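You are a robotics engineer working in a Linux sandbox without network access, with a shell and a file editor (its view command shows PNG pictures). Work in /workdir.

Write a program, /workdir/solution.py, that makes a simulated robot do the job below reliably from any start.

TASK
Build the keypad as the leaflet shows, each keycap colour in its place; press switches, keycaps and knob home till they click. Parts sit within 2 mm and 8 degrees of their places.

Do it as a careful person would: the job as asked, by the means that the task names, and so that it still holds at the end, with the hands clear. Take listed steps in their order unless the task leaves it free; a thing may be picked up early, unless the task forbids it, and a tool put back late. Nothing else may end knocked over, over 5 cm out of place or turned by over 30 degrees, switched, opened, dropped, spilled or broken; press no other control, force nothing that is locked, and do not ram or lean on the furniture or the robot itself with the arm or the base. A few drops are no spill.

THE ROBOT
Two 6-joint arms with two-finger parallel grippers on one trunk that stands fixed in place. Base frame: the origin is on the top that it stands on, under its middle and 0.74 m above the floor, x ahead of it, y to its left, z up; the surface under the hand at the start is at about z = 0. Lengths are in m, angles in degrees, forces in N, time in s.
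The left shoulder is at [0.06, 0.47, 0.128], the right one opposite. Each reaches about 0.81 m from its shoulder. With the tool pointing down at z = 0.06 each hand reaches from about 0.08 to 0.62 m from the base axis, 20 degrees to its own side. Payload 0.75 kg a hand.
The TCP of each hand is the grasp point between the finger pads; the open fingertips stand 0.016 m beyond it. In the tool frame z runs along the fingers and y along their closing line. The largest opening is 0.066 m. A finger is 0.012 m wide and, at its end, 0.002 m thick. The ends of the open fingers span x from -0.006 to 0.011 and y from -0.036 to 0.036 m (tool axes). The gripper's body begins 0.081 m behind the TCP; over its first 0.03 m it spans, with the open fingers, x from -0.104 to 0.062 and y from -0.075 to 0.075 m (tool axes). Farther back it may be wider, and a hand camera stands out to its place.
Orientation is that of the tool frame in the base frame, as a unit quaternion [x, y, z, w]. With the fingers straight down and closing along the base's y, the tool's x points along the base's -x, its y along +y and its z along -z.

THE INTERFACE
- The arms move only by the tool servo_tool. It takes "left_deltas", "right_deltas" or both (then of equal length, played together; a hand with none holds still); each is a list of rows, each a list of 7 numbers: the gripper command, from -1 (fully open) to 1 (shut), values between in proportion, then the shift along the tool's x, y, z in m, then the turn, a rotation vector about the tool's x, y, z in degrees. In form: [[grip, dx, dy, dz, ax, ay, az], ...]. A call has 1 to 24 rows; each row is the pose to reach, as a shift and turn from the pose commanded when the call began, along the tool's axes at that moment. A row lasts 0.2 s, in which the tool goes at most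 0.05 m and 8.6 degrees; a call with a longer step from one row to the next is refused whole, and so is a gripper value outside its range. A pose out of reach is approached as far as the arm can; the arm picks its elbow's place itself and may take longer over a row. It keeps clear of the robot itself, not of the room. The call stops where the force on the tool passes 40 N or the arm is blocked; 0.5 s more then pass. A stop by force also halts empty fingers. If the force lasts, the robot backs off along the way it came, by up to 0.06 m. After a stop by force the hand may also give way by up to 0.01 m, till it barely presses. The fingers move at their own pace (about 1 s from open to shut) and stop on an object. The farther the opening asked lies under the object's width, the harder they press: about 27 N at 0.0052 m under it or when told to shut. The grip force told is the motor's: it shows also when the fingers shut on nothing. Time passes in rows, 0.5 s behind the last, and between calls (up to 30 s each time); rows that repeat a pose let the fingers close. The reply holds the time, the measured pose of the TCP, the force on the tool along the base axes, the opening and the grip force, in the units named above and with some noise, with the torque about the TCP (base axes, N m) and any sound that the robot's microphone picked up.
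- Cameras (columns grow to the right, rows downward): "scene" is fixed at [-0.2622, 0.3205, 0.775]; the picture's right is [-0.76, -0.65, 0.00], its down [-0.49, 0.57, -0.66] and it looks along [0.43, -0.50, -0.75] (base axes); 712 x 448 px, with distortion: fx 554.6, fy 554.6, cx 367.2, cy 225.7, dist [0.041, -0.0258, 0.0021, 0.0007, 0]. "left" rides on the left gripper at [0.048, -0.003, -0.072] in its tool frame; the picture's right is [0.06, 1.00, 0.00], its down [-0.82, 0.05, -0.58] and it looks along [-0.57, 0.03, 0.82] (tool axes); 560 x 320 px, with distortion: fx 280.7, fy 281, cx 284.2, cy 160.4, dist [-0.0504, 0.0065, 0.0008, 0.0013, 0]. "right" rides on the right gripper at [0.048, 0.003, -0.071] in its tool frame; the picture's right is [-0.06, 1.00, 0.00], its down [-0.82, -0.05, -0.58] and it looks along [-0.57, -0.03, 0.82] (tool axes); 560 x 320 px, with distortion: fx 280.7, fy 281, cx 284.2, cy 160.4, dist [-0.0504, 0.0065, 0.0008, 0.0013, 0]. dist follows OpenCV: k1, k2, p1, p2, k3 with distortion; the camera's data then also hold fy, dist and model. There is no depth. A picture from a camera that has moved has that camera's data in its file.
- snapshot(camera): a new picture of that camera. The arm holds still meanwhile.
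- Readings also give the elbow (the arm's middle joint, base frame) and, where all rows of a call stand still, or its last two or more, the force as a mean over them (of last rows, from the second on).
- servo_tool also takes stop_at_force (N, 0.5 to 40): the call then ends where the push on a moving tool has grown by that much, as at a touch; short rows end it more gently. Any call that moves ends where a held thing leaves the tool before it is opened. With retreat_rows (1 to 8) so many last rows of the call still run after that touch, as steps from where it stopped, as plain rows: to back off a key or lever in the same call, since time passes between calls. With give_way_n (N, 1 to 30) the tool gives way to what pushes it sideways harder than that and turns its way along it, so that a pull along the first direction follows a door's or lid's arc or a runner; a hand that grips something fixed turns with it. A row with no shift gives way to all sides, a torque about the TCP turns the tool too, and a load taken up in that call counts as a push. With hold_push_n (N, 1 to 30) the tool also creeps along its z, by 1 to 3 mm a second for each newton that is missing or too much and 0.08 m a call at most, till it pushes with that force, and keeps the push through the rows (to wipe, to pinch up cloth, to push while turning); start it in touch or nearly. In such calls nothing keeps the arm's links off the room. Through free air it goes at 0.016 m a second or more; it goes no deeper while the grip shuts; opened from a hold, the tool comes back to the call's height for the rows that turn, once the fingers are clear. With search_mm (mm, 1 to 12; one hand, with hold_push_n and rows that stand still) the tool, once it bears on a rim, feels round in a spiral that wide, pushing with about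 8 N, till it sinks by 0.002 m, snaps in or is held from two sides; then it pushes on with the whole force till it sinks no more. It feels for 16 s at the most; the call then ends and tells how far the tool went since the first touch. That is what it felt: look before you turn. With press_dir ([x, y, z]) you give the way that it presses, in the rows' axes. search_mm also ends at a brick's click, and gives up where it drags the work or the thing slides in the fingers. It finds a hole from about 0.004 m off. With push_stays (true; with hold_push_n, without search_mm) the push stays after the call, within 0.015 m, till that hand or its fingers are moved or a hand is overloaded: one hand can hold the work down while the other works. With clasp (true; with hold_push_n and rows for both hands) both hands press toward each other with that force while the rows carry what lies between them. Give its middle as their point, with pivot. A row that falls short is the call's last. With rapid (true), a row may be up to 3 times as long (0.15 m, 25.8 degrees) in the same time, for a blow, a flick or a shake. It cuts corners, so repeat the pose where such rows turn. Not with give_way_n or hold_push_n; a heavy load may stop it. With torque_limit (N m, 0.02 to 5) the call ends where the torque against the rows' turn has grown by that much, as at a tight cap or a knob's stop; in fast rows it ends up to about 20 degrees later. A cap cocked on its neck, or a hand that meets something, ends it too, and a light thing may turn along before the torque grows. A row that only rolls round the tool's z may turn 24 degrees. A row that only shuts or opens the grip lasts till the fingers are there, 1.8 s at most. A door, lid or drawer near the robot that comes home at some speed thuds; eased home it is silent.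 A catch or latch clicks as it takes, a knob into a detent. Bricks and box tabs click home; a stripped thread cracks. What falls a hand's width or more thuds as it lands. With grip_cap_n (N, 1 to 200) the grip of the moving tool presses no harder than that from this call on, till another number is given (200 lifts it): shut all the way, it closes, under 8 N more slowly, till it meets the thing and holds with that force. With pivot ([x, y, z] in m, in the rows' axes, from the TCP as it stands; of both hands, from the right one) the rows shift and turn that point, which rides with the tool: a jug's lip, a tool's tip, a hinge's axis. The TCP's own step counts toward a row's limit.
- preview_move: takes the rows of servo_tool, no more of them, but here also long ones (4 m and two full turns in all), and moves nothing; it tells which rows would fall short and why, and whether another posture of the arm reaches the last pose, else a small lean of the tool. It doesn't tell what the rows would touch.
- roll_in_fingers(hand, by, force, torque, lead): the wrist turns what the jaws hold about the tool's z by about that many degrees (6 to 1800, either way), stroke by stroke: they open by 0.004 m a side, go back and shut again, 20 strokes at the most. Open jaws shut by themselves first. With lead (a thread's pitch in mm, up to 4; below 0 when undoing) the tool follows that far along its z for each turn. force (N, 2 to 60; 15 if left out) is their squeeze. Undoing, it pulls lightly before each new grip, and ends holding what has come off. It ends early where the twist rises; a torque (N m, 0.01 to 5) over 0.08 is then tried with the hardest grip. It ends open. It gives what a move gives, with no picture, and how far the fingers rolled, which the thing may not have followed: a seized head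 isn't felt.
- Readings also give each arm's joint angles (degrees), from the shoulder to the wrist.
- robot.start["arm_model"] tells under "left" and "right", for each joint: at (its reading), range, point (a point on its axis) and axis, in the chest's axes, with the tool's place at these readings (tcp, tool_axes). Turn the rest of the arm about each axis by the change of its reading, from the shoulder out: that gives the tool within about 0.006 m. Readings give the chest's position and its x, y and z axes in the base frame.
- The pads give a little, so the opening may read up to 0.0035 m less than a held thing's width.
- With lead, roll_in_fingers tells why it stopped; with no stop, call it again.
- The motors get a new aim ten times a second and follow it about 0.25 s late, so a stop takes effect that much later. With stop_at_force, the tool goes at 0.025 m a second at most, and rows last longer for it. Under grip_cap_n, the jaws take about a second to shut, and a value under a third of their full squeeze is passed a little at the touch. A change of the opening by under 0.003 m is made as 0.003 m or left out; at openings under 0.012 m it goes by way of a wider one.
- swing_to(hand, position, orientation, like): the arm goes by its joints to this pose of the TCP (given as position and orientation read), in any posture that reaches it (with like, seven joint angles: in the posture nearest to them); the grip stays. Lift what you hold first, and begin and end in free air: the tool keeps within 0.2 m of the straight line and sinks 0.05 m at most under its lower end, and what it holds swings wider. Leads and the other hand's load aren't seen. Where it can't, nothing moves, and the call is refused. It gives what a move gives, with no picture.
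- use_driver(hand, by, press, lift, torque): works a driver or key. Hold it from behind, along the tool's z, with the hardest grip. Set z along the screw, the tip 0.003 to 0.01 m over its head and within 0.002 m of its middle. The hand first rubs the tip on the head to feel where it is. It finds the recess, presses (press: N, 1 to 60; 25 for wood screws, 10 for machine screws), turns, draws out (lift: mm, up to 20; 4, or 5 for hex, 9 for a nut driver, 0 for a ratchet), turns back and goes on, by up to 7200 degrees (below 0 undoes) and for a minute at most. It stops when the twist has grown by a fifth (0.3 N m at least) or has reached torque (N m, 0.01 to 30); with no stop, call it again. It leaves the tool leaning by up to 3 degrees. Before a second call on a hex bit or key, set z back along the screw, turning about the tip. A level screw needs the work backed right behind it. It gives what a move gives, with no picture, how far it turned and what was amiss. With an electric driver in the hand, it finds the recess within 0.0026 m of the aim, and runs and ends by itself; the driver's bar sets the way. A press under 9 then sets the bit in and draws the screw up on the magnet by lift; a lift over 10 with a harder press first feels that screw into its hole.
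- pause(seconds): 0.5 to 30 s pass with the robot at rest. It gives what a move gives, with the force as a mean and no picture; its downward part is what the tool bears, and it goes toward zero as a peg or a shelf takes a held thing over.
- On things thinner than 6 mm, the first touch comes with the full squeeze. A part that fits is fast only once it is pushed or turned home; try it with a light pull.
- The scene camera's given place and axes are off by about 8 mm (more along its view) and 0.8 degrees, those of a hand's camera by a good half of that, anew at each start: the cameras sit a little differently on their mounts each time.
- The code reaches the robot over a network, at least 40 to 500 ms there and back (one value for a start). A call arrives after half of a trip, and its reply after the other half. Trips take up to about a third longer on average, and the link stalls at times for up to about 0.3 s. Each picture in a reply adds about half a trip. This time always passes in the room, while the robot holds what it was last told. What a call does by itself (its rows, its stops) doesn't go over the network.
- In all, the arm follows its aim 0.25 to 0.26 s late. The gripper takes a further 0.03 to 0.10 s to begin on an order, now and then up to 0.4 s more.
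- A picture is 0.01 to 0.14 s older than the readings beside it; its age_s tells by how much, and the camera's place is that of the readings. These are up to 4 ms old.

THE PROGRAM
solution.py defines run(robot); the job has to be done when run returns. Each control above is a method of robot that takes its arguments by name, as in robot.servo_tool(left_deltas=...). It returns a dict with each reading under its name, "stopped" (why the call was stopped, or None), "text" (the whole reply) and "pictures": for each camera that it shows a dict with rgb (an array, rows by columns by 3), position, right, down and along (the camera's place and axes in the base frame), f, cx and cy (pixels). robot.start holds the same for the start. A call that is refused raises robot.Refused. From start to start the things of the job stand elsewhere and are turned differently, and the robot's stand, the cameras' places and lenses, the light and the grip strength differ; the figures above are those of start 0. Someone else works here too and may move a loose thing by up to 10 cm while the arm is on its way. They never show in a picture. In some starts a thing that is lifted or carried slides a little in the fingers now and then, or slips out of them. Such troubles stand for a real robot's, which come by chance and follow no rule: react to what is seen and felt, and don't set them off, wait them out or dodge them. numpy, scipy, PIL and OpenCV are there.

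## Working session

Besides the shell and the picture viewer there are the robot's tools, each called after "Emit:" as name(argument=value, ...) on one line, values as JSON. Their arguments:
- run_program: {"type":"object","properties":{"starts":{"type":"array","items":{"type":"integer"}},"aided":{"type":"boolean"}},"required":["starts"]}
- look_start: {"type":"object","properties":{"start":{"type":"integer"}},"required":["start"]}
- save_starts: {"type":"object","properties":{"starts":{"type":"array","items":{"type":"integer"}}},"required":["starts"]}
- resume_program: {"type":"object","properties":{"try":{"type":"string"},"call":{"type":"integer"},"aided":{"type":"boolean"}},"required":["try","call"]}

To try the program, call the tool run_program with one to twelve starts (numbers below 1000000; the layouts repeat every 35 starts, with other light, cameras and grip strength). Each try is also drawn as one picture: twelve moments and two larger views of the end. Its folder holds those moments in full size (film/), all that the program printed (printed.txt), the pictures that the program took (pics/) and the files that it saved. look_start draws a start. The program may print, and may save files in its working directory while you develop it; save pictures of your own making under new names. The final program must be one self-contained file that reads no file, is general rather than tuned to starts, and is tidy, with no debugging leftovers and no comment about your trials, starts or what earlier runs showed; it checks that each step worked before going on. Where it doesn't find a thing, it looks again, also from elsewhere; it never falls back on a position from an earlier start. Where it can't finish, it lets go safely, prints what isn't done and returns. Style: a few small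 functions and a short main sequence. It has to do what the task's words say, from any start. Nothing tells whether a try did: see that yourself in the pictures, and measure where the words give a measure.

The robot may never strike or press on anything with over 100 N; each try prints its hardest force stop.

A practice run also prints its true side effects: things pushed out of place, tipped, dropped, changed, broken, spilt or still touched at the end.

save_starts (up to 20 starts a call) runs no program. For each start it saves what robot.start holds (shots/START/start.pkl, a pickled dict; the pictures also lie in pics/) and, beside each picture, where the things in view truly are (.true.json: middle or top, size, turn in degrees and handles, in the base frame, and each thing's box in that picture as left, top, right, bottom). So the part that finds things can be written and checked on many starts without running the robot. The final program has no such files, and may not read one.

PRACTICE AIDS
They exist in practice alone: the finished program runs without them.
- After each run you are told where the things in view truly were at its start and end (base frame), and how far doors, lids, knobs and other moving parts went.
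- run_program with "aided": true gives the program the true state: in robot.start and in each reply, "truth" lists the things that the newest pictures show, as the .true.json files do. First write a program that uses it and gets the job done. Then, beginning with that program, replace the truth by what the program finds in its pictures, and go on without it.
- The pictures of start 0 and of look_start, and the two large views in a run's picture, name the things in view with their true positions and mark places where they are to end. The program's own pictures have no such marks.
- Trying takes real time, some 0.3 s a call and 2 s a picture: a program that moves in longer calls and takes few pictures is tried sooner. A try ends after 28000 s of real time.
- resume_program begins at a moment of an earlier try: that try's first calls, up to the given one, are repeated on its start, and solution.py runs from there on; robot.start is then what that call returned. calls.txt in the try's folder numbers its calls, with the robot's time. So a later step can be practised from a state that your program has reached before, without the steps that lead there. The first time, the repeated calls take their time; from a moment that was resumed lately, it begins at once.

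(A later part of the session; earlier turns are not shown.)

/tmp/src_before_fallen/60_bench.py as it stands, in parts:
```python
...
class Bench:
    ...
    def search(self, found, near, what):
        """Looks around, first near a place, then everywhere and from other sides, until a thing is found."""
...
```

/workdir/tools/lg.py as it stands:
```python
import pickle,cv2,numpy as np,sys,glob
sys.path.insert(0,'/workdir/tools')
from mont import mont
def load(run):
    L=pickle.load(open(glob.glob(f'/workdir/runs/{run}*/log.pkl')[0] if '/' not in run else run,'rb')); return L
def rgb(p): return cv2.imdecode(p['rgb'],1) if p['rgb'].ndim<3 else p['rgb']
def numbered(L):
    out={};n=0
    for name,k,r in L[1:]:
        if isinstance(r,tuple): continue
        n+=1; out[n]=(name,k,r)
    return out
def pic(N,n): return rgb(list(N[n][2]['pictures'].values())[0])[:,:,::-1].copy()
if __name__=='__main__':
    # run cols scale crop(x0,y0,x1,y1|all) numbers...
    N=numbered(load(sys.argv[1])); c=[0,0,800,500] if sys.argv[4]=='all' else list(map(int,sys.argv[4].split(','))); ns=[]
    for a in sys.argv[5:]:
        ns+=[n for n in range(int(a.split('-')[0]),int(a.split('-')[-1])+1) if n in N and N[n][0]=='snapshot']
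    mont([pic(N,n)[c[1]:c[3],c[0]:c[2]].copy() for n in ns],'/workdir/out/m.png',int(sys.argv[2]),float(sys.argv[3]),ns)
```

```bash
cd /workdir; cat src/40_arm.py; cat src/20_shapes.py
```

```text
# ---------------------------------------------------------------- the arms

OPENING = 0.066
LIGHT, GENTLE, FIRM = 3, 6, 200


class Blocked(Exception):
    """An arm could not get to where it was sent."""


class Slipped(Exception):
    """The part in the hand has left the fingers."""


class Arm:
    """One arm. Poses are true ones; joint angles are those that the motors read."""

    ROW_SHIFT, ROW_TURN, MOST_ROWS = 0.035, 8.0 * DEG, 24
    OFFSETS = np.array([1.2, 1.2, 1.2, 2.0, 2.0, 2.5]) * DEG
    FLEX = np.array([3.0, 2.0, 1.0]) * DEG
    MOUNT = spread(4, 6, 0.5, 0.5)
    STIFFNESS = np.array([56, 345, 295, 13, 48, 13.5])

    def __init__(self, robot, side, estimate):
        self.robot, self.side, self.estimate = robot, side, estimate
        self.outward = 1 if side == "left" else -1
        self.shoulder = np.array([0.06, 0.47 * self.outward, 0.128])
        self.index = estimate.add(np.r_[self.OFFSETS, self.FLEX, self.MOUNT])
        self.learnt_lag = np.zeros((2, 6))
        self.grip, self.squeeze, self.q, self.clicks, self.upset = -1.0, FIRM, None, 0, True
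        self.read(robot.start)
        self.command = self.q
        self.given_mount = inverse(forward(self.shoulder, self.q)) @ camera_pose(robot.start["pictures"][side])
        self.mount_readings = []

    # what the readings mean

    def errors(self, q, state=None):
        own = (self.estimate.mean if state is None else state)[self.index]
        fore = np.sin(q[1] + q[2])
        loads = (0.3 * (np.sin(q[1] + 0.2) + fore) - 0.35, fore - 0.95, np.sin(q[1] + q[2] + q[4]))
        return own[:6] + np.insert(own[6:9] * loads, (0, 2, 3), 0)

    def tool(self, q=None, state=None):
        q = self.q if q is None else q
        return forward(self.shoulder, q + self.errors(q, state))

    def mount(self, state=None):
        return self.given_mount @ from_twist((self.estimate.mean if state is None else state)[self.index[9:]])

    def camera(self, q, state=None):
        return self.tool(q, state) @ self.mount(state)

    def joints_for(self, tool):
        q = backward(self.shoulder, tool)
        return q - self.errors(q - self.errors(q))

    def drift(self, angle):
        """The errors change a little whenever the joints turn."""
        self.estimate.blur(self.index[:6], np.full(6, 0.1 * DEG * np.sqrt(angle)))

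    def read(self, reply):
        side = self.side
        tool = pose(reply[side + "_position"], Rotation.from_quat(reply[side + "_orientation"]).as_matrix())
        mirror = np.where([1, 0, 0, 1, 0, 1], -self.outward, 1)
        self.posture = list(reply[side + "_joint angles"])
        q = fused_joints(self.shoulder, mirror * np.radians(np.delete(self.posture, 2)), tool)
        if self.q is not None:
            self.drift(min(np.abs(q - self.q)[:5].max(), 0.6) + 0.1 * abs(q[5] - self.q[5]))
        self.q, self.width = q, reply[side + "_gripper_width"]
        self.force, self.pinch = np.array(reply[side + "_wrist_force"]), reply[side + "_finger_force"]
        self.clicks += "heard: snap" in reply["text"]

    def snapshot(self):
        """A picture; its camera's place is read back into joint angles by the usual offset between the two."""
        reply = self.robot.snapshot(camera=self.side)
        picture, self.clicks = reply["pictures"][self.side], self.clicks + ("heard: snap" in reply["text"])
        tool = camera_pose(picture) @ inverse(self.given_mount)
        self.mount_readings.append(to_twist(inverse(forward(self.shoulder, self.q)) @ tool))
        self.q = backward(self.shoulder, tool @ inverse(from_twist(np.median(self.mount_readings, axis=0))))
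        return Shot(self, picture)

    def look(self):
        shot = self.snapshot()
        shot.cover_fingers()
        return shot

    # moving

    def lag(self, q, direction):
        """How far each joint stays from its command after turning in a direction (+1, -1, or 0 at rest)."""
        reach = 0.3 * (np.sin(q[1] + 0.2) + np.sin(q[1] + q[2]))
        usual = np.array([[-0.22, 1.7 * reach - 0.75, -0.3, -0.3, -0.3, -0.3], [0.25, 4.8 * reach, 0.8, 0.3, 0.35, 0.3]])
        forth, back = usual * DEG + self.learnt_lag
        return (forth + back + direction * (forth - back)) / 2

    def rows(self, commands):
        back = inverse(forward(self.shoulder, self.command))
        twists = [to_twist(back @ forward(self.shoulder, q)) for q in commands]
        return [[self.grip, *twist[:3].tolist(), *np.degrees(twist[3:]).tolist()] for twist in twists]

    def send(self, commands):
        """Plays joint commands, one a row; tells whether all were played."""
        for first in range(0, len(commands), self.MOST_ROWS):
            batch = commands[first:first + self.MOST_ROWS]
            reply = self.robot.servo_tool(**{self.side + "_deltas": self.rows(batch)}, grip_cap_n=self.squeeze)
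            self.read(reply)
            self.command = batch[-1]
            if reply["stopped"] or "out of reach" in reply["text"]:
                self.command, self.upset = self.q, True
                if "left the tool" in reply["text"]:
                    raise Slipped()
                return False
        return True

    def short_rows(self, commands):
        """Asks the robot which of these commands, counted from 1, it would not follow."""
        text = self.robot.preview_move(**{self.side + "_deltas": self.rows(commands)})["text"]
        short = re.search(r"fall short: row ([\d, ]+)", text)
        return [int(row) for row in re.findall(r"\d+", short[1])] if short else []

    def can_follow(self, route):
        commands = self.commands(route, self.ROW_SHIFT)[0]
        return not self.short_rows(commands[::-1][::1 + len(commands) // self.MOST_ROWS][::-1])

    def can_reach(self, tool, force):
        """Whether the robot would let the tool come down to a pose, push there with a force, and rise again."""
        above, near, there = (self.joints_for(raised(tool, height)) for height in (0.12, 0.025, 0))
        commands = [*np.linspace(self.command, above, 7)[1:], near, self.pushing(there, force),
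                    *(q - self.lag(q, -self.sinking(q).clip(-1, 1)) for q in (there, near))]
        return max(self.short_rows(commands), default=0) < 8

    def steps(self, start, end, shift):
        """Joint angles from start to end, in steps that fit a row."""
        marks = [forward(self.shoulder, q) for q in np.linspace(start, end, 5)]
        twists = np.array([to_twist(inverse(a) @ b) for a, b in zip(marks, marks[1:])])
        need = max(np.linalg.norm(twists[:, :3], axis=1).max() / shift, np.linalg.norm(twists[:, 3:], axis=1).max() / self.ROW_TURN)
        return list(np.linspace(start, end, int(4.2 * need) + 2)[1:])

    def commands(self, route, shift):
        """Commands that lead each joint along a route by its friction and ease into the end; also each joint's last direction."""
        path = [self.q]
        for goal in route:
            path += self.steps(path[-1], goal, shift)
        path[-1:] = [path[-2] + (path[-1] - path[-2]) * share for share in (0.6, 0.9, 1.0)]
        direction, commands, anchor = np.zeros(6), [self.command], self.q
        for q in path[1:]:
            turned = np.abs(q - anchor) > 0.03 * DEG
            direction, anchor = np.where(turned, np.sign(q - anchor), direction), np.where(turned, q, anchor)
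            commands += self.steps(commands[-1], q - self.lag(q, direction), 0.047)
        return commands[1:], direction

    def follow(self, route, shift=ROW_SHIFT):
        """Goes through joint angles; tells whether it got to the last."""
        start, (commands, direction) = self.q, self.commands(route, shift)
        arrived = self.send(commands)
        if arrived:
            self.learn_lag(direction, np.abs(route[-1] - start), self.q - route[-1])
        return arrived

    def learn_lag(self, direction, travel, miss):
        gain = np.where(travel > 0.3 * DEG, 0.7, 0.4) * (np.abs(miss) < 1.5 * DEG)
        self.learnt_lag += gain * miss * np.array([np.where(direction == sign, 1, 0.25) for sign in (1, -1)])

    def move(self, tool, shift=0.012):
        """A short, straight move."""
        return self.follow([self.joints_for(tool)], shift)

    def sinking(self, q):
        """How the joints turn for each metre that the tool goes straight down."""
        return np.linalg.solve(jacobian(self.shoulder, q), np.r_[-forward(self.shoulder, q)[2, :3], 0, 0, 0])

    def pushing(self, q, force):
        """The command that makes the fingertips push straight down with a force."""
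        push = -force * forward(self.shoulder, q)[2, :3]
        give = jacobian(self.shoulder, q).T @ np.r_[push, np.cross(TIPS, push)] / self.STIFFNESS
        return q - self.lag(q, self.sinking(q).clip(-1, 1)) + give

    def lower(self, by):
        """Lowers the command without turning it, which the motors follow most smoothly, bears down a little and eases off."""
        start, deepest = forward(self.shoulder, self.command), by + min(3.5 * MM, 8 / (self.STIFFNESS @ self.sinking(self.q) ** 2))
        depths = np.r_[np.linspace(0, deepest, 7)[1:], deepest, deepest, deepest, by]
        self.send([backward(self.shoulder, raised(start, -depth)) for depth in depths])

    def relax(self):
        """Commands the place where the arm is, so that it pushes on nothing."""
        self.send(self.steps(self.command, self.q - self.lag(self.q, 0), 0.01))

    def press(self, way):
        """Pushes straight down, harder and harder, until it clicks, the force is at its limit, or the hand has gone well over the way."""
        clicks, lowest = self.clicks, self.tool()[2, 3] - way - 2 * MM
        for force in (8, 13, 18, 23, 28):
            rows = self.steps(self.command, self.pushing(self.q, force), 0.004)
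            played = self.send(rows + rows[-1:] * 2)
            note("  push", force, self.force, played)
            if not played or self.clicks > clicks or np.linalg.norm(self.force) > 31 or self.tool()[2, 3] < lowest:
                break
        self.relax()

    def set_opening(self, width):
        self.grip = float(np.clip(1 - 2 * width / OPENING, -1, 1))

    def open_to(self, width):
        self.set_opening(width)
        self.send([self.command])

    def shut(self, squeeze):
        """Closes the fingers until they hold with that many newtons, while the arm keeps its place."""
        self.relax()
        self.grip, self.squeeze = 1.0, squeeze
        for _ in range(3):
            before = self.width
            self.send([self.command])
            if self.pinch > squeeze / 2 or before - self.width < 0.3 * MM:
                break

    def swing(self, tool):
        """Goes to a pose in free air. Unlike rows, this works when a stop has left the commanded pose unknown."""
        command = self.joints_for(tool) - self.lag(self.q, 0)
        goal = forward(self.shoulder, command)
        try:
            self.read(self.robot.swing_to(hand=self.side, position=goal[:3, 3].tolist(), like=self.posture,
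                                          orientation=Rotation.from_matrix(goal[:3, :3]).as_quat().tolist()))
        except self.robot.Refused:
            return False
        self.command, self.upset = command, False
        return True

    def calibrate_mount(self):
        """Finds where the camera truly sits, from the look of the fingers."""
        fingers = Thing(self.estimate, None)
        fingers.put(np.eye(4), np.zeros(6), holder=self)
        for width in (0.02, 0.044, OPENING):
            self.open_to(width)
            fingers.shape = fingers_shape(self.width)
            fingers.observe(self.snapshot(), tries=40)


# ---------------------------------------------------------------- shapes (sizes in mm)

def rectangle(width, depth, z, x=0.0, y=0.0):
    return np.array([[x + i * width / 2, y + j * depth / 2, z] for i, j in ((-1, -1), (1, -1), (1, 1), (-1, 1))])


def square(size, z, x=0.0, y=0.0):
    return rectangle(size, size, z, x, y)


def circle(diameter, z, x=0.0, y=0.0, corners=24):
    angles, radius = np.arange(corners) * 2 * np.pi / corners, diameter / 2 / np.cos(np.pi / corners)
    return np.c_[x + np.cos(angles) * radius, y + np.sin(angles) * radius, np.full(corners, z)]


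def four_fold(corners, z):
    """The ring that repeats these corners at each quarter turn."""
    return np.vstack([np.c_[corners, np.full(len(corners), z)] @ about_z(turn * np.pi / 2).T for turn in range(4)])


def outline(*rings):
    return [edge for ring in rings for edge in zip(ring, np.roll(ring, -1, axis=0))]


class Shape:
    """Edges, sampled as points with directions, and the convex solids that can hide them.

    Marks are edges that show whatever the light and the background are.
    """

    def __init__(self, edges, solids=(), marks=(), spacing=1.5):
        self.edges, self.solids = np.array([*marks, *edges], float), [np.array(solid, float) for solid in solids]
        starts, spans = self.edges[:, 0], self.edges[:, 1] - self.edges[:, 0]
        lengths = np.linalg.norm(spans, axis=1)
        counts = np.maximum(lengths // spacing - 1, 1).astype(int)
        self.edge_of = np.repeat(np.arange(len(counts)), counts)
        shares = np.concatenate([(np.arange(count) + 1) / (count + 1) for count in counts])
        self.points = (starts[self.edge_of] + spans[self.edge_of] * shares[:, None]) * MM
        self.marked = self.edge_of < (len(marks) or len(edges))
        self.along = (spans / lengths[:, None])[self.edge_of]
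        self.faces = [np.unique(ConvexHull(solid * MM).equations.round(7), axis=0) for solid in self.solids]

    def unhidden(self, eye):
        """Which points have a free line of sight to the eye."""
        free = np.ones(len(self.points), bool)
        for faces in self.faces:
            near = self.points @ faces[:, :3].T + faces[:, 3] + 0.05 * MM
            far = eye @ faces[:, :3].T + faces[:, 3]
            crossing = near / (near - far + 1e-12)
            enters = np.where(near > 0, np.where(far > 0, 2, crossing), 0).max(axis=1)
            leaves = np.where((near <= 0) & (far > 0), crossing, 1).min(axis=1)
            free &= enters >= leaves
        return free


def switch_shape():
    foot, skirt, waist, top = square(13.75, 0), square(14.85, 5.65), square(14.65, 9.3), square(12.3, 11)
    edges = outline(foot, skirt, waist, top) + list(zip(foot, square(13.75, 4.6))) + list(zip(skirt, waist))
    solids = [np.r_[foot, square(13.75, 5.65)], np.r_[skirt, waist, top], np.r_[square(3.5, 11), square(3.5, 15)]]
    return Shape(edges, solids, outline(square(6.83, 11.05)))


def cap_shape(legend=()):
    foot, top = square(17.6, 0), square(15.5, 10)
    return Shape(outline(foot, top, square(4.8, 0)) + list(zip(foot, top)), [np.r_[foot, top]], outline(*legend))


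def knob_shape():
    foot, shoulder, top = circle(26.1, 0), circle(26, 15.2), circle(24.5, 16)
    return Shape(outline(foot, shoulder, circle(7.6, 0, corners=16)), [np.r_[foot, shoulder, top]], outline(top))


PLATE = 18.0
SOCKETS = [(x, y) for y in (20, -20) for x in (-46, -21, 4)]
SHAFT = (42.25, -10.15)

# body, top, grip: heights over the part's foot, the last one of the fingertips that hold it.
# mouth, entered, home: heights of that foot in the case at the first touch, once it is safely in, and after the click.
# within: how well it must be lined up. turns: in how many ways it fits. leans: the angles at which it can lie.
# clear: the share of its edges that a close picture shows at the least. sure: the score that proves it when it has fallen.
Kind = namedtuple("Kind", "shape width body top grip mouth entered home within turns leans clear sure")
SWITCH = Kind(switch_shape(), width=15.6, body=11, top=15, grip=7.5, mouth=PLATE, entered=15.8, home=13.2,
              within=0.55, turns=4, leans=(0, 40, 78, 90, 99, 127, 139), clear=0.62, sure=1.6)
CAP = Kind(cap_shape(), width=17.6, body=10, top=10, grip=3, mouth=28.2, entered=26.6, home=25,
           within=0.8, turns=4, leans=(0, 30, 65, 97, 150, 180), clear=0.7, sure=2.0)
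KNOB = Kind(knob_shape(), width=26.1, body=16, top=16, grip=6, mouth=32, entered=27.5, home=21,
            within=0.7, turns=24, leans=(0, 30, 60, 90, 120, 150, 180), clear=0.45, sure=1.6)

# The keycaps in the order of the sockets, with the outlines of their legends.
KEYCAPS = {
    "red keycap": cap_shape([circle(7.4, 10, corners=12)]),
    "yellow keycap": cap_shape([four_fold([(4.15, -1), (4.15, 1), (1, 1)], 10)]),
    "green keycap": cap_shape([four_fold([(4.55, 0)], 10)]),
    "blue keycap": cap_shape([square(6.55, 10)]),
    "white keycap": cap_shape([square(2.9, 10, x, y) for x in (-2.2, 2.2) for y in (-2.2, 2.2)]),
    "purple keycap": cap_shape([four_fold([(5.4, 0), (1.27, 1.27)], 10)]),
}

# The leaflet's steps: back row before front row, switches before keycaps, the knob last.
STEPS = [*(("switch", socket) for socket in SOCKETS), *zip(KEYCAPS, SOCKETS), ("knob", SHAFT)]


def kind_of(name):
    return {"switch": SWITCH, "knob": KNOB}.get(name, CAP)


def shape_of(name):
    return KEYCAPS.get(name, kind_of(name).shape)


def half_size(kind):
    return np.array([kind.width / 2, kind.width / 2, kind.body]) * MM


def opening(kind, play, skew=0.0):
    return (kind.width * (np.cos(skew) + abs(np.sin(skew))) + play) * MM


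def in_case(xy, z, turn=0.0):
    return flat(xy[0] * MM, xy[1] * MM, turn, z * MM)


def case_shape(seated=()):
    """The case with parts on it, given as pairs of a shape and its offset."""
    top = rectangle(132, 78, PLATE)
    edges = outline(top, rectangle(32, 14, PLATE, 42.5, 22), *[square(14.35, PLATE, x, y) for x, y in SOCKETS])
    solids = [np.r_[circle(6, PLATE, *SHAFT, 8), circle(6, 32, *SHAFT, 8)], np.r_[top, rectangle(132, 78, 0)]]
    for shape, offset in seated:
        edges += list(shape.edges + offset)
        solids += [solid + offset for solid in shape.solids]
    return Shape(edges, solids, spacing=2.2)


# A finger as the hand's camera sees it, y counted outward from its pad: flank, two tip corners, inner edge.
FINGER = np.array([[14.03, 16.63, -15.87], [8.41, 0.09, 16.32], [-1.59, -0.15, 15.13], [-20.18, 5.06, -35.0]])
TIPS = np.array([3.4, 0.0, 15.8]) * MM


def finger_outline(width, side):
    return (FINGER + (0, width / MM / 2, 0)) * (1, side, 1)


def fingers_shape(width):
    outlines = [finger_outline(width, side) for side in (-1, 1)]
    return Shape([edge for corners in outlines for edge in zip(corners, corners[1:])])
```

```bash
cd /workdir; ls runs | tail -15; ls runs/037_start49 | head; cat tools/dev.py tools/common.py; cat tools/calls.py
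```

```text
035_start30
035_start31
036_start12
036_start31
036_start4
037_start37
037_start38
037_start40
037_start42
037_start44
037_start46
037_start49
037_start57
037_start60
037_start61
calls.txt
film
film.png
log.pkl
pics
printed.txt
solution.py


# ================================================================ development harness
import pickle, time
np.set_printoptions(suppress=True, linewidth=200, precision=2)
class Logged:
    def __init__(s, robot):
        s._r = robot; s.start = robot.start; s.Refused = robot.Refused; s.log = [('start', {}, robot.start)]; s.truth = {}; s.now = 0; s.n = 0
    def __getattr__(s, name):
        def call(**k):
            try: r = getattr(s._r, name)(**k)
            except s.Refused as e:
                s.log.append((name, k, ('refused', str(e)))); raise
            s.n += 1; s.now = r.get('time_s', s.now)
            c = dict(r); c['pictures'] = {n: dict(p, rgb=cv2.imencode('.png', p['rgb'])[1]) for n, p in r.get('pictures', {}).items()}
            s.log.append((name, k, c)); s.last = r
            return r
        return call
    def dump(s): pickle.dump(s.log, open('log.pkl', 'wb'))
def extra(reply):
    skip = ('time_s', 'left_', 'right_', 'chest', 'left joints', 'right joints', 'hardest press', 'stops so far')
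    return ' | '.join(l for l in reply['text'].split('\n') if l and not l.startswith(skip))
def show(m): return '%s rpy %s' % ((m[:3, 3] * 1e3).round(2), Rotation.from_matrix(m[:3, :3]).as_euler('xyz', degrees=True).round(2))
def overlay(shot, items, name=None, s=2):
    im = cv2.resize(shot.image[:, :, ::-1].astype(np.uint8), None, fx=s, fy=s, interpolation=cv2.INTER_CUBIC)
    for c in cv2.findContours(cv2.resize(shot.clear, None, fx=s, fy=s, interpolation=cv2.INTER_NEAREST), cv2.RETR_LIST, cv2.CHAIN_APPROX_NONE)[0]: cv2.polylines(im, [c], True, (255, 0, 255), 1)
    for shape, view in items:
        p, n, seen = shot.trace(shape, view); seen &= shot.shows(p)
        for u in p[seen]: cv2.circle(im, tuple(np.round(((u + .5) * s - .5) * 16).astype(int).tolist()), 12, (0, 255, 0), -1, cv2.LINE_AA, 4)
    if name: cv2.imwrite(name, im)
    return im
ROBOT = None
def note(*items):
    def f(a):
        if isinstance(a, np.ndarray) and a.shape == (4, 4): return show(a)
        if isinstance(a, (float, np.floating)): return '%.2f' % a
        return str(a)
    print('%4d %6.1f' % (ROBOT.n, ROBOT.now), *map(f, items))
_run = run
def run(robot):
    global ROBOT
    ROBOT = robot = Logged(robot)
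    try: _run(robot)
    finally: robot.dump(); print('.' * 2600)
import sys; sys.path.insert(0,'/workdir/tools')
from lg import *
N=numbered(load(sys.argv[1]))
skip = ('time_s', 'left_', 'right_', 'chest', 'left joints', 'right joints', 'hardest press', 'stops so far')
side='right'
for a in sys.argv[2:]:
  if a=='stops': ns=[n for n in N if N[n][2].get('stopped') or 'thud' in N[n][2]['text'] or 'out of reach' in N[n][2]['text'] and N[n][0]!='preview_move']
  else: ns=range(int(a.split('-')[0]),int(a.split('-')[-1])+1)
  for n in ns:
    if n not in N: continue
    name,k,r=N[n]
    side='left' if 'left_deltas' in k or k.get('hand')=='left' or k.get('camera')=='left' else 'right'
    if name=='snapshot': print(n,'snapshot',r['text'] if r['text']!='taken' else ''); continue
    print(n,name[:5],side[0],len(k.get(side+'_deltas',[])),r.get('time_s'),r.get(side+'_position'),r.get(side+'_gripper_width'),r.get(side+'_finger_force'),r.get(side+'_wrist_force'),' | '.join(l for l in r['text'].split('\n') if l and not l.startswith(skip))[:260])
```

```bash
cd /workdir; grep -n "SEATED\|down \|pressed\|push\|tapped\|SLIDE\|slid\|SLIPPED" runs/037_start49/printed.txt | cut -c1-200 | head -120; python tools/calls.py 037_start49 500-514
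```

```text
86: 139  187.1 down [ 0.33  0.79 18.24] [ 0.6 -2.2 10.8] 0 True
92: 146  196.2 down [-0.09  0.2  15.02] [-2.  -3.6  6.3] 0 True
93: 147  198.2   push 8 [ 3.2 12.9 12.9] True
96: 149  199.4 pressed 1 [-0.04  0.19 13.84] True
97: 152  203.2 SEATED switch 1
98: 152  203.2 SLIDE switch right 0.00 0.10 [159.07 -44.53  -0.02] rpy [  0.     0.01 -91.85] [187.91 -73.37  -0.02] rpy [   0.      0.01 -103.85]
102: 163  236.3 slid [181.98 -65.32   4.6 ] rpy [  -0.21    1.51 -103.49] [ 0.8 17.5 -1.2] 0.00
120: 199  284.0 down [ 0.72 -0.5  17.78] [-1.6 -4.1  8.6] 0 True
128: 210  299.7 down [ 0.27 -0.04 14.48] [ 0.3 -0.3  5.4] 0 True
129: 211  301.6   push 8 [ 1.2  4.3 12.8] True
132: 213  302.6 pressed 1 [ 0.1   0.05 13.65] True
133: 216  306.4 SEATED switch 1
147: 236  331.5 down [ 0.08 -0.12 17.02] [0.7 2.3 7.3] 0 True
148: 237  333.3   push 8 [-0.8 -0.8  5.7] True
149: 238  334.7   push 13 [-0.2 -1.3 13.2] True
152: 240  335.9 pressed 1 [-0.24 -0.03 13.29] True
153: 243  339.7 SEATED switch 1
175: 300  412.9 down [-0.32  0.   13.24] [ 0.3 -1.6  5.7] 0 True
176: 301  415.1   push 8 [ 0.4 -4.3 11.8] True
179: 303  416.3 pressed 1 [-0.18  0.03 12.22] True
180: 306  420.2 SEATED switch 1
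195: 328  449.5 down [-3.89 -0.74 17.41] [-0.7  3.1  6.4] 0 True
201: 335  458.4 down [-2.9  -0.71 17.21] [-0.8  3.6  5.3] 0 True
202: 337  461.9 SLIPPED switch [165.75 -26.12  48.42] rpy [-179.73  -29.15 -109.53]
236: 423  586.6 down [ 0.42  1.67 17.8 ] [ 1.   3.5 10. ] 0 True
242: 430  595.8 down [ 0.29  1.39 18.09] [ 2.5  7.3 12.1] 0 True
249: 439  608.0 down [-0.01 -0.13 14.28] [-2.  -5.2  3.1] 0 True
250: 440  610.1   push 8 [ 0.6  6.3 13. ] True
253: 442  611.1 pressed 1 [ 0.05 -0.15 13.17] True
254: 445  615.0 SEATED switch 1
269: 467  642.7 down [-0.13 -0.3  13.05] [1.  3.6 3.2] 0 True
270: 468  645.0   push 8 [ 1.4  9.3 14.8] True
271: 469  646.6   push 13 [-5.9  6.1 18.1] True
272: 470  648.0   push 18 [-4.8 11.3 25. ] True
273: 471  649.5   push 23 [-5.9 13.5 27.3] True
276: 473  651.1 pressed 0 [ 1.24 -0.17 12.34] False
280: 484  668.3   push 8 [ 1.8  6.9 15. ] True
281: 485  669.3 tapped 1 [-3.62 -0.51  0.51] rpy [-0.13 -0.73 -0.78]
282: 488  672.8 SEATED switch 0
296: 508  698.6 down [ 0.34 -0.34 25.94] [0.8 2.9 1.6] 1 True
297: 511  702.8 SEATED red keycap 1
312: 533  729.8 down [-0.03  0.1  26.  ] [-0.2 -4.   4.7] 0 True
313: 534  731.9   push 8 [ 0.   1.1 10.3] True
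314: 535  733.3   push 13 [ 0.3  0.7 13. ] True
315: 536  734.7   push 18 [ 1.2  3.4 12.6] True
318: 538  735.9 pressed 1 [-0.23  0.08 24.75] True
319: 541  739.8 SEATED yellow keycap 1
335: 566  775.1 down [ 0.01 -0.16 25.61] [-0.2 -1.2  6. ] 0 True
336: 567  777.2   push 8 [-0.1 -0.1  8. ] True
339: 569  778.2 pressed 1 [-0.17 -0.06 24.87] True
340: 572  782.1 SEATED green keycap 1
357: 598  817.4 down [ 0.02  0.56 25.69] [0.  0.2 7.2] 0 True
358: 599  819.5   push 8 [-1.1  1.7 13.7] True
359: 600  820.9   push 13 [ 1.3  8.5 17.1] True
362: 602  822.1 pressed 1 [ 0.27  0.23 23.74] True
363: 605  826.0 SEATED blue keycap 1
377: 642  872.8 down [-0.45 -0.31 26.63] [ 1.3 -2.1  8.8] 0 True
378: 643  875.1   push 8 [ 1.6 -8.1 14. ] True
379: 644  876.7   push 13 [  0.6 -10.8  12.8] True
380: 645  878.3   push 18 [  2.8 -19.1  16.2] True
383: 647  879.9 pressed 1 [ 1.28 -0.09 23.71] True
384: 650  883.8 SEATED white keycap 1
407: 697  956.5 down [-0.62 -0.06 27.75] [1.7 0.2 9.2] 0 True
408: 698  958.9   push 8 [ 2.3 -9.4 12.9] True
409: 699  960.5   push 13 [  1.5 -16.7  15.8] True
412: 701  961.9 pressed 1 [ 0.24  0.01 25.17] True
413: 704  965.9 SEATED purple keycap 1
428: 729 1002.8 down [-0.24  0.08 24.83] [2.3 7.1 2.8] 0 True
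429: 730 1004.9   push 8 [ 2.1  7.7 12.4] True
430: 731 1006.4   push 13 [ 0.5  7.3 15.2] True
431: 732 1007.8   push 18 [-0.1  2.3 14.8] True
432: 733 1009.2   push 23 [ 1.1  8.7 16.9] True
436: 735 1010.4 pressed 0 [-0.07  0.02 21.87] True
440: 746 1027.7   push 8 [-0.7 -2.1 12.5] True
441: 747 1028.9   push 13 [ 1.9  8.  20. ] True
442: 748 1029.9 tapped 1 [-1.11  0.07  0.15] rpy [ 0.15 -0.49 -0.01]
443: 751 1033.3 SEATED knob 0
500 previ r 11 None None None None None every row is in reach
501 servo r 11 690.4 [0.2112, -0.0213, 0.0673] 0.0168 5.4 [1.4, 2.4, 4.3] 
502 snapshot 
503 servo r 5 692.5 [0.2095, -0.0206, 0.0546] 0.0162 26.8 [1.2, 4.0, 5.1] 
504 snapshot 
505 servo r 3 694.2 [0.2089, -0.0206, 0.0536] 0.0162 27.2 [5.4, 15.5, -1.3] 
506 servo r 6 696.0 [0.2088, -0.021, 0.0478] 0.0162 27.4 [0.6, 4.1, 4.7] 
507 servo r 10 698.6 [0.2092, -0.0207, 0.044] 0.0162 27.4 [0.8, 2.9, 1.6] heard: snap
508 snapshot 
509 servo r 2 700.1 [0.2089, -0.0208, 0.0438] 0.0162 27.9 [-3.3, -7.3, -3.0] 
510 servo r 1 701.1 [0.2093, -0.0206, 0.044] 0.0232 0.0 [1.1, 1.9, -0.5] 
511 servo r 5 702.8 [0.2093, -0.021, 0.073] 0.0232 0.0 [-1.7, -1.1, -8.0] 
512 previ r 8 None None None None None every row is in reach
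513 servo r 8 705.5 [0.2928, -0.0093, 0.0624] 0.0362 0.1 [-4.5, -8.3, 2.3] 
514 snapshot 
```

```bash
cd /workdir; cat > /tmp/st.py <<'E'
import re,glob,collections,numpy as np
D=collections.defaultdict(list)
for f in sorted(glob.glob('runs/03[0-7]_start*/printed.txt')):
    last=None
    for l in open(f):
        m=re.search(r' down \[(.*?)\] \[(.*?)\] (\d) (\w+)',l)
        if m: last=('down',int(m[3]),float(m[1].split()[2]),f)
        m=re.search(r' pressed (\d) \[(.*?)\] (\w+)',l)
        if m: last=('pressed',int(m[1]),float(m[2].split()[2]),f)
        m=re.search(r'SEATED (.*) (\d)',l)
        if m and last:
            k='cap' if 'keycap' in m[1] else m[1]
            D[k,last[0],last[1]].append((last[2],last[3][5:-12])); last=None
for k in sorted(D):
    v=np.array([a for a,_ in D[k]]); print(k,len(v),np.percentile(v,[0,5,25,50,75,95,100]).round(2), sorted(D[k])[-5:])
E
python /tmp/st.py
```

```text
('cap', 'down', 1) 5 [25.18 25.25 25.55 25.94 26.09 26.14 26.15] [(25.18, '030_start23'), (25.55, '037_start40'), (25.94, '037_start49'), (26.09, '034_start23'), (26.15, '034_start23')]
('cap', 'pressed', 1) 170 [23.48 24.05 24.72 25.14 25.48 25.99 26.39] [(26.1, '037_start37'), (26.12, '036_start12'), (26.21, '034_start33'), (26.24, '037_start57'), (26.39, '037_start37')]
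('knob', 'pressed', 0) 8 [21.78 21.81 21.88 22.34 22.58 22.65 22.65] [(22.26, '034_start29'), (22.42, '032_start21'), (22.56, '037_start60'), (22.64, '030_start16'), (22.65, '034_start31')]
('knob', 'pressed', 1) 19 [19.99 20.43 20.92 21.12 21.45 21.81 21.82] [(21.54, '037_start42'), (21.58, '037_start61'), (21.64, '032_start27'), (21.81, '036_start31'), (21.82, '032_start20')]
('switch', 'down', 1) 14 [12.51 12.58 13.4  14.   14.51 14.75 14.81] [(14.4, '030_start8'), (14.55, '030_start18'), (14.62, '030_start8'), (14.72, '034_start30'), (14.81, '034_start23')]
('switch', 'pressed', 0) 11 [12.34 12.71 13.26 13.89 14.42 15.16 15.57] [(14.05, '037_start60'), (14.25, '034_start29'), (14.6, '034_start30'), (14.74, '036_start4'), (15.57, '037_start61')]
('switch', 'pressed', 1) 163 [10.95 11.84 12.6  13.22 13.64 14.28 14.82] [(14.46, '035_start12'), (14.47, '032_start20'), (14.48, '036_start4'), (14.75, '035_start30'), (14.82, '034_start30')]
```

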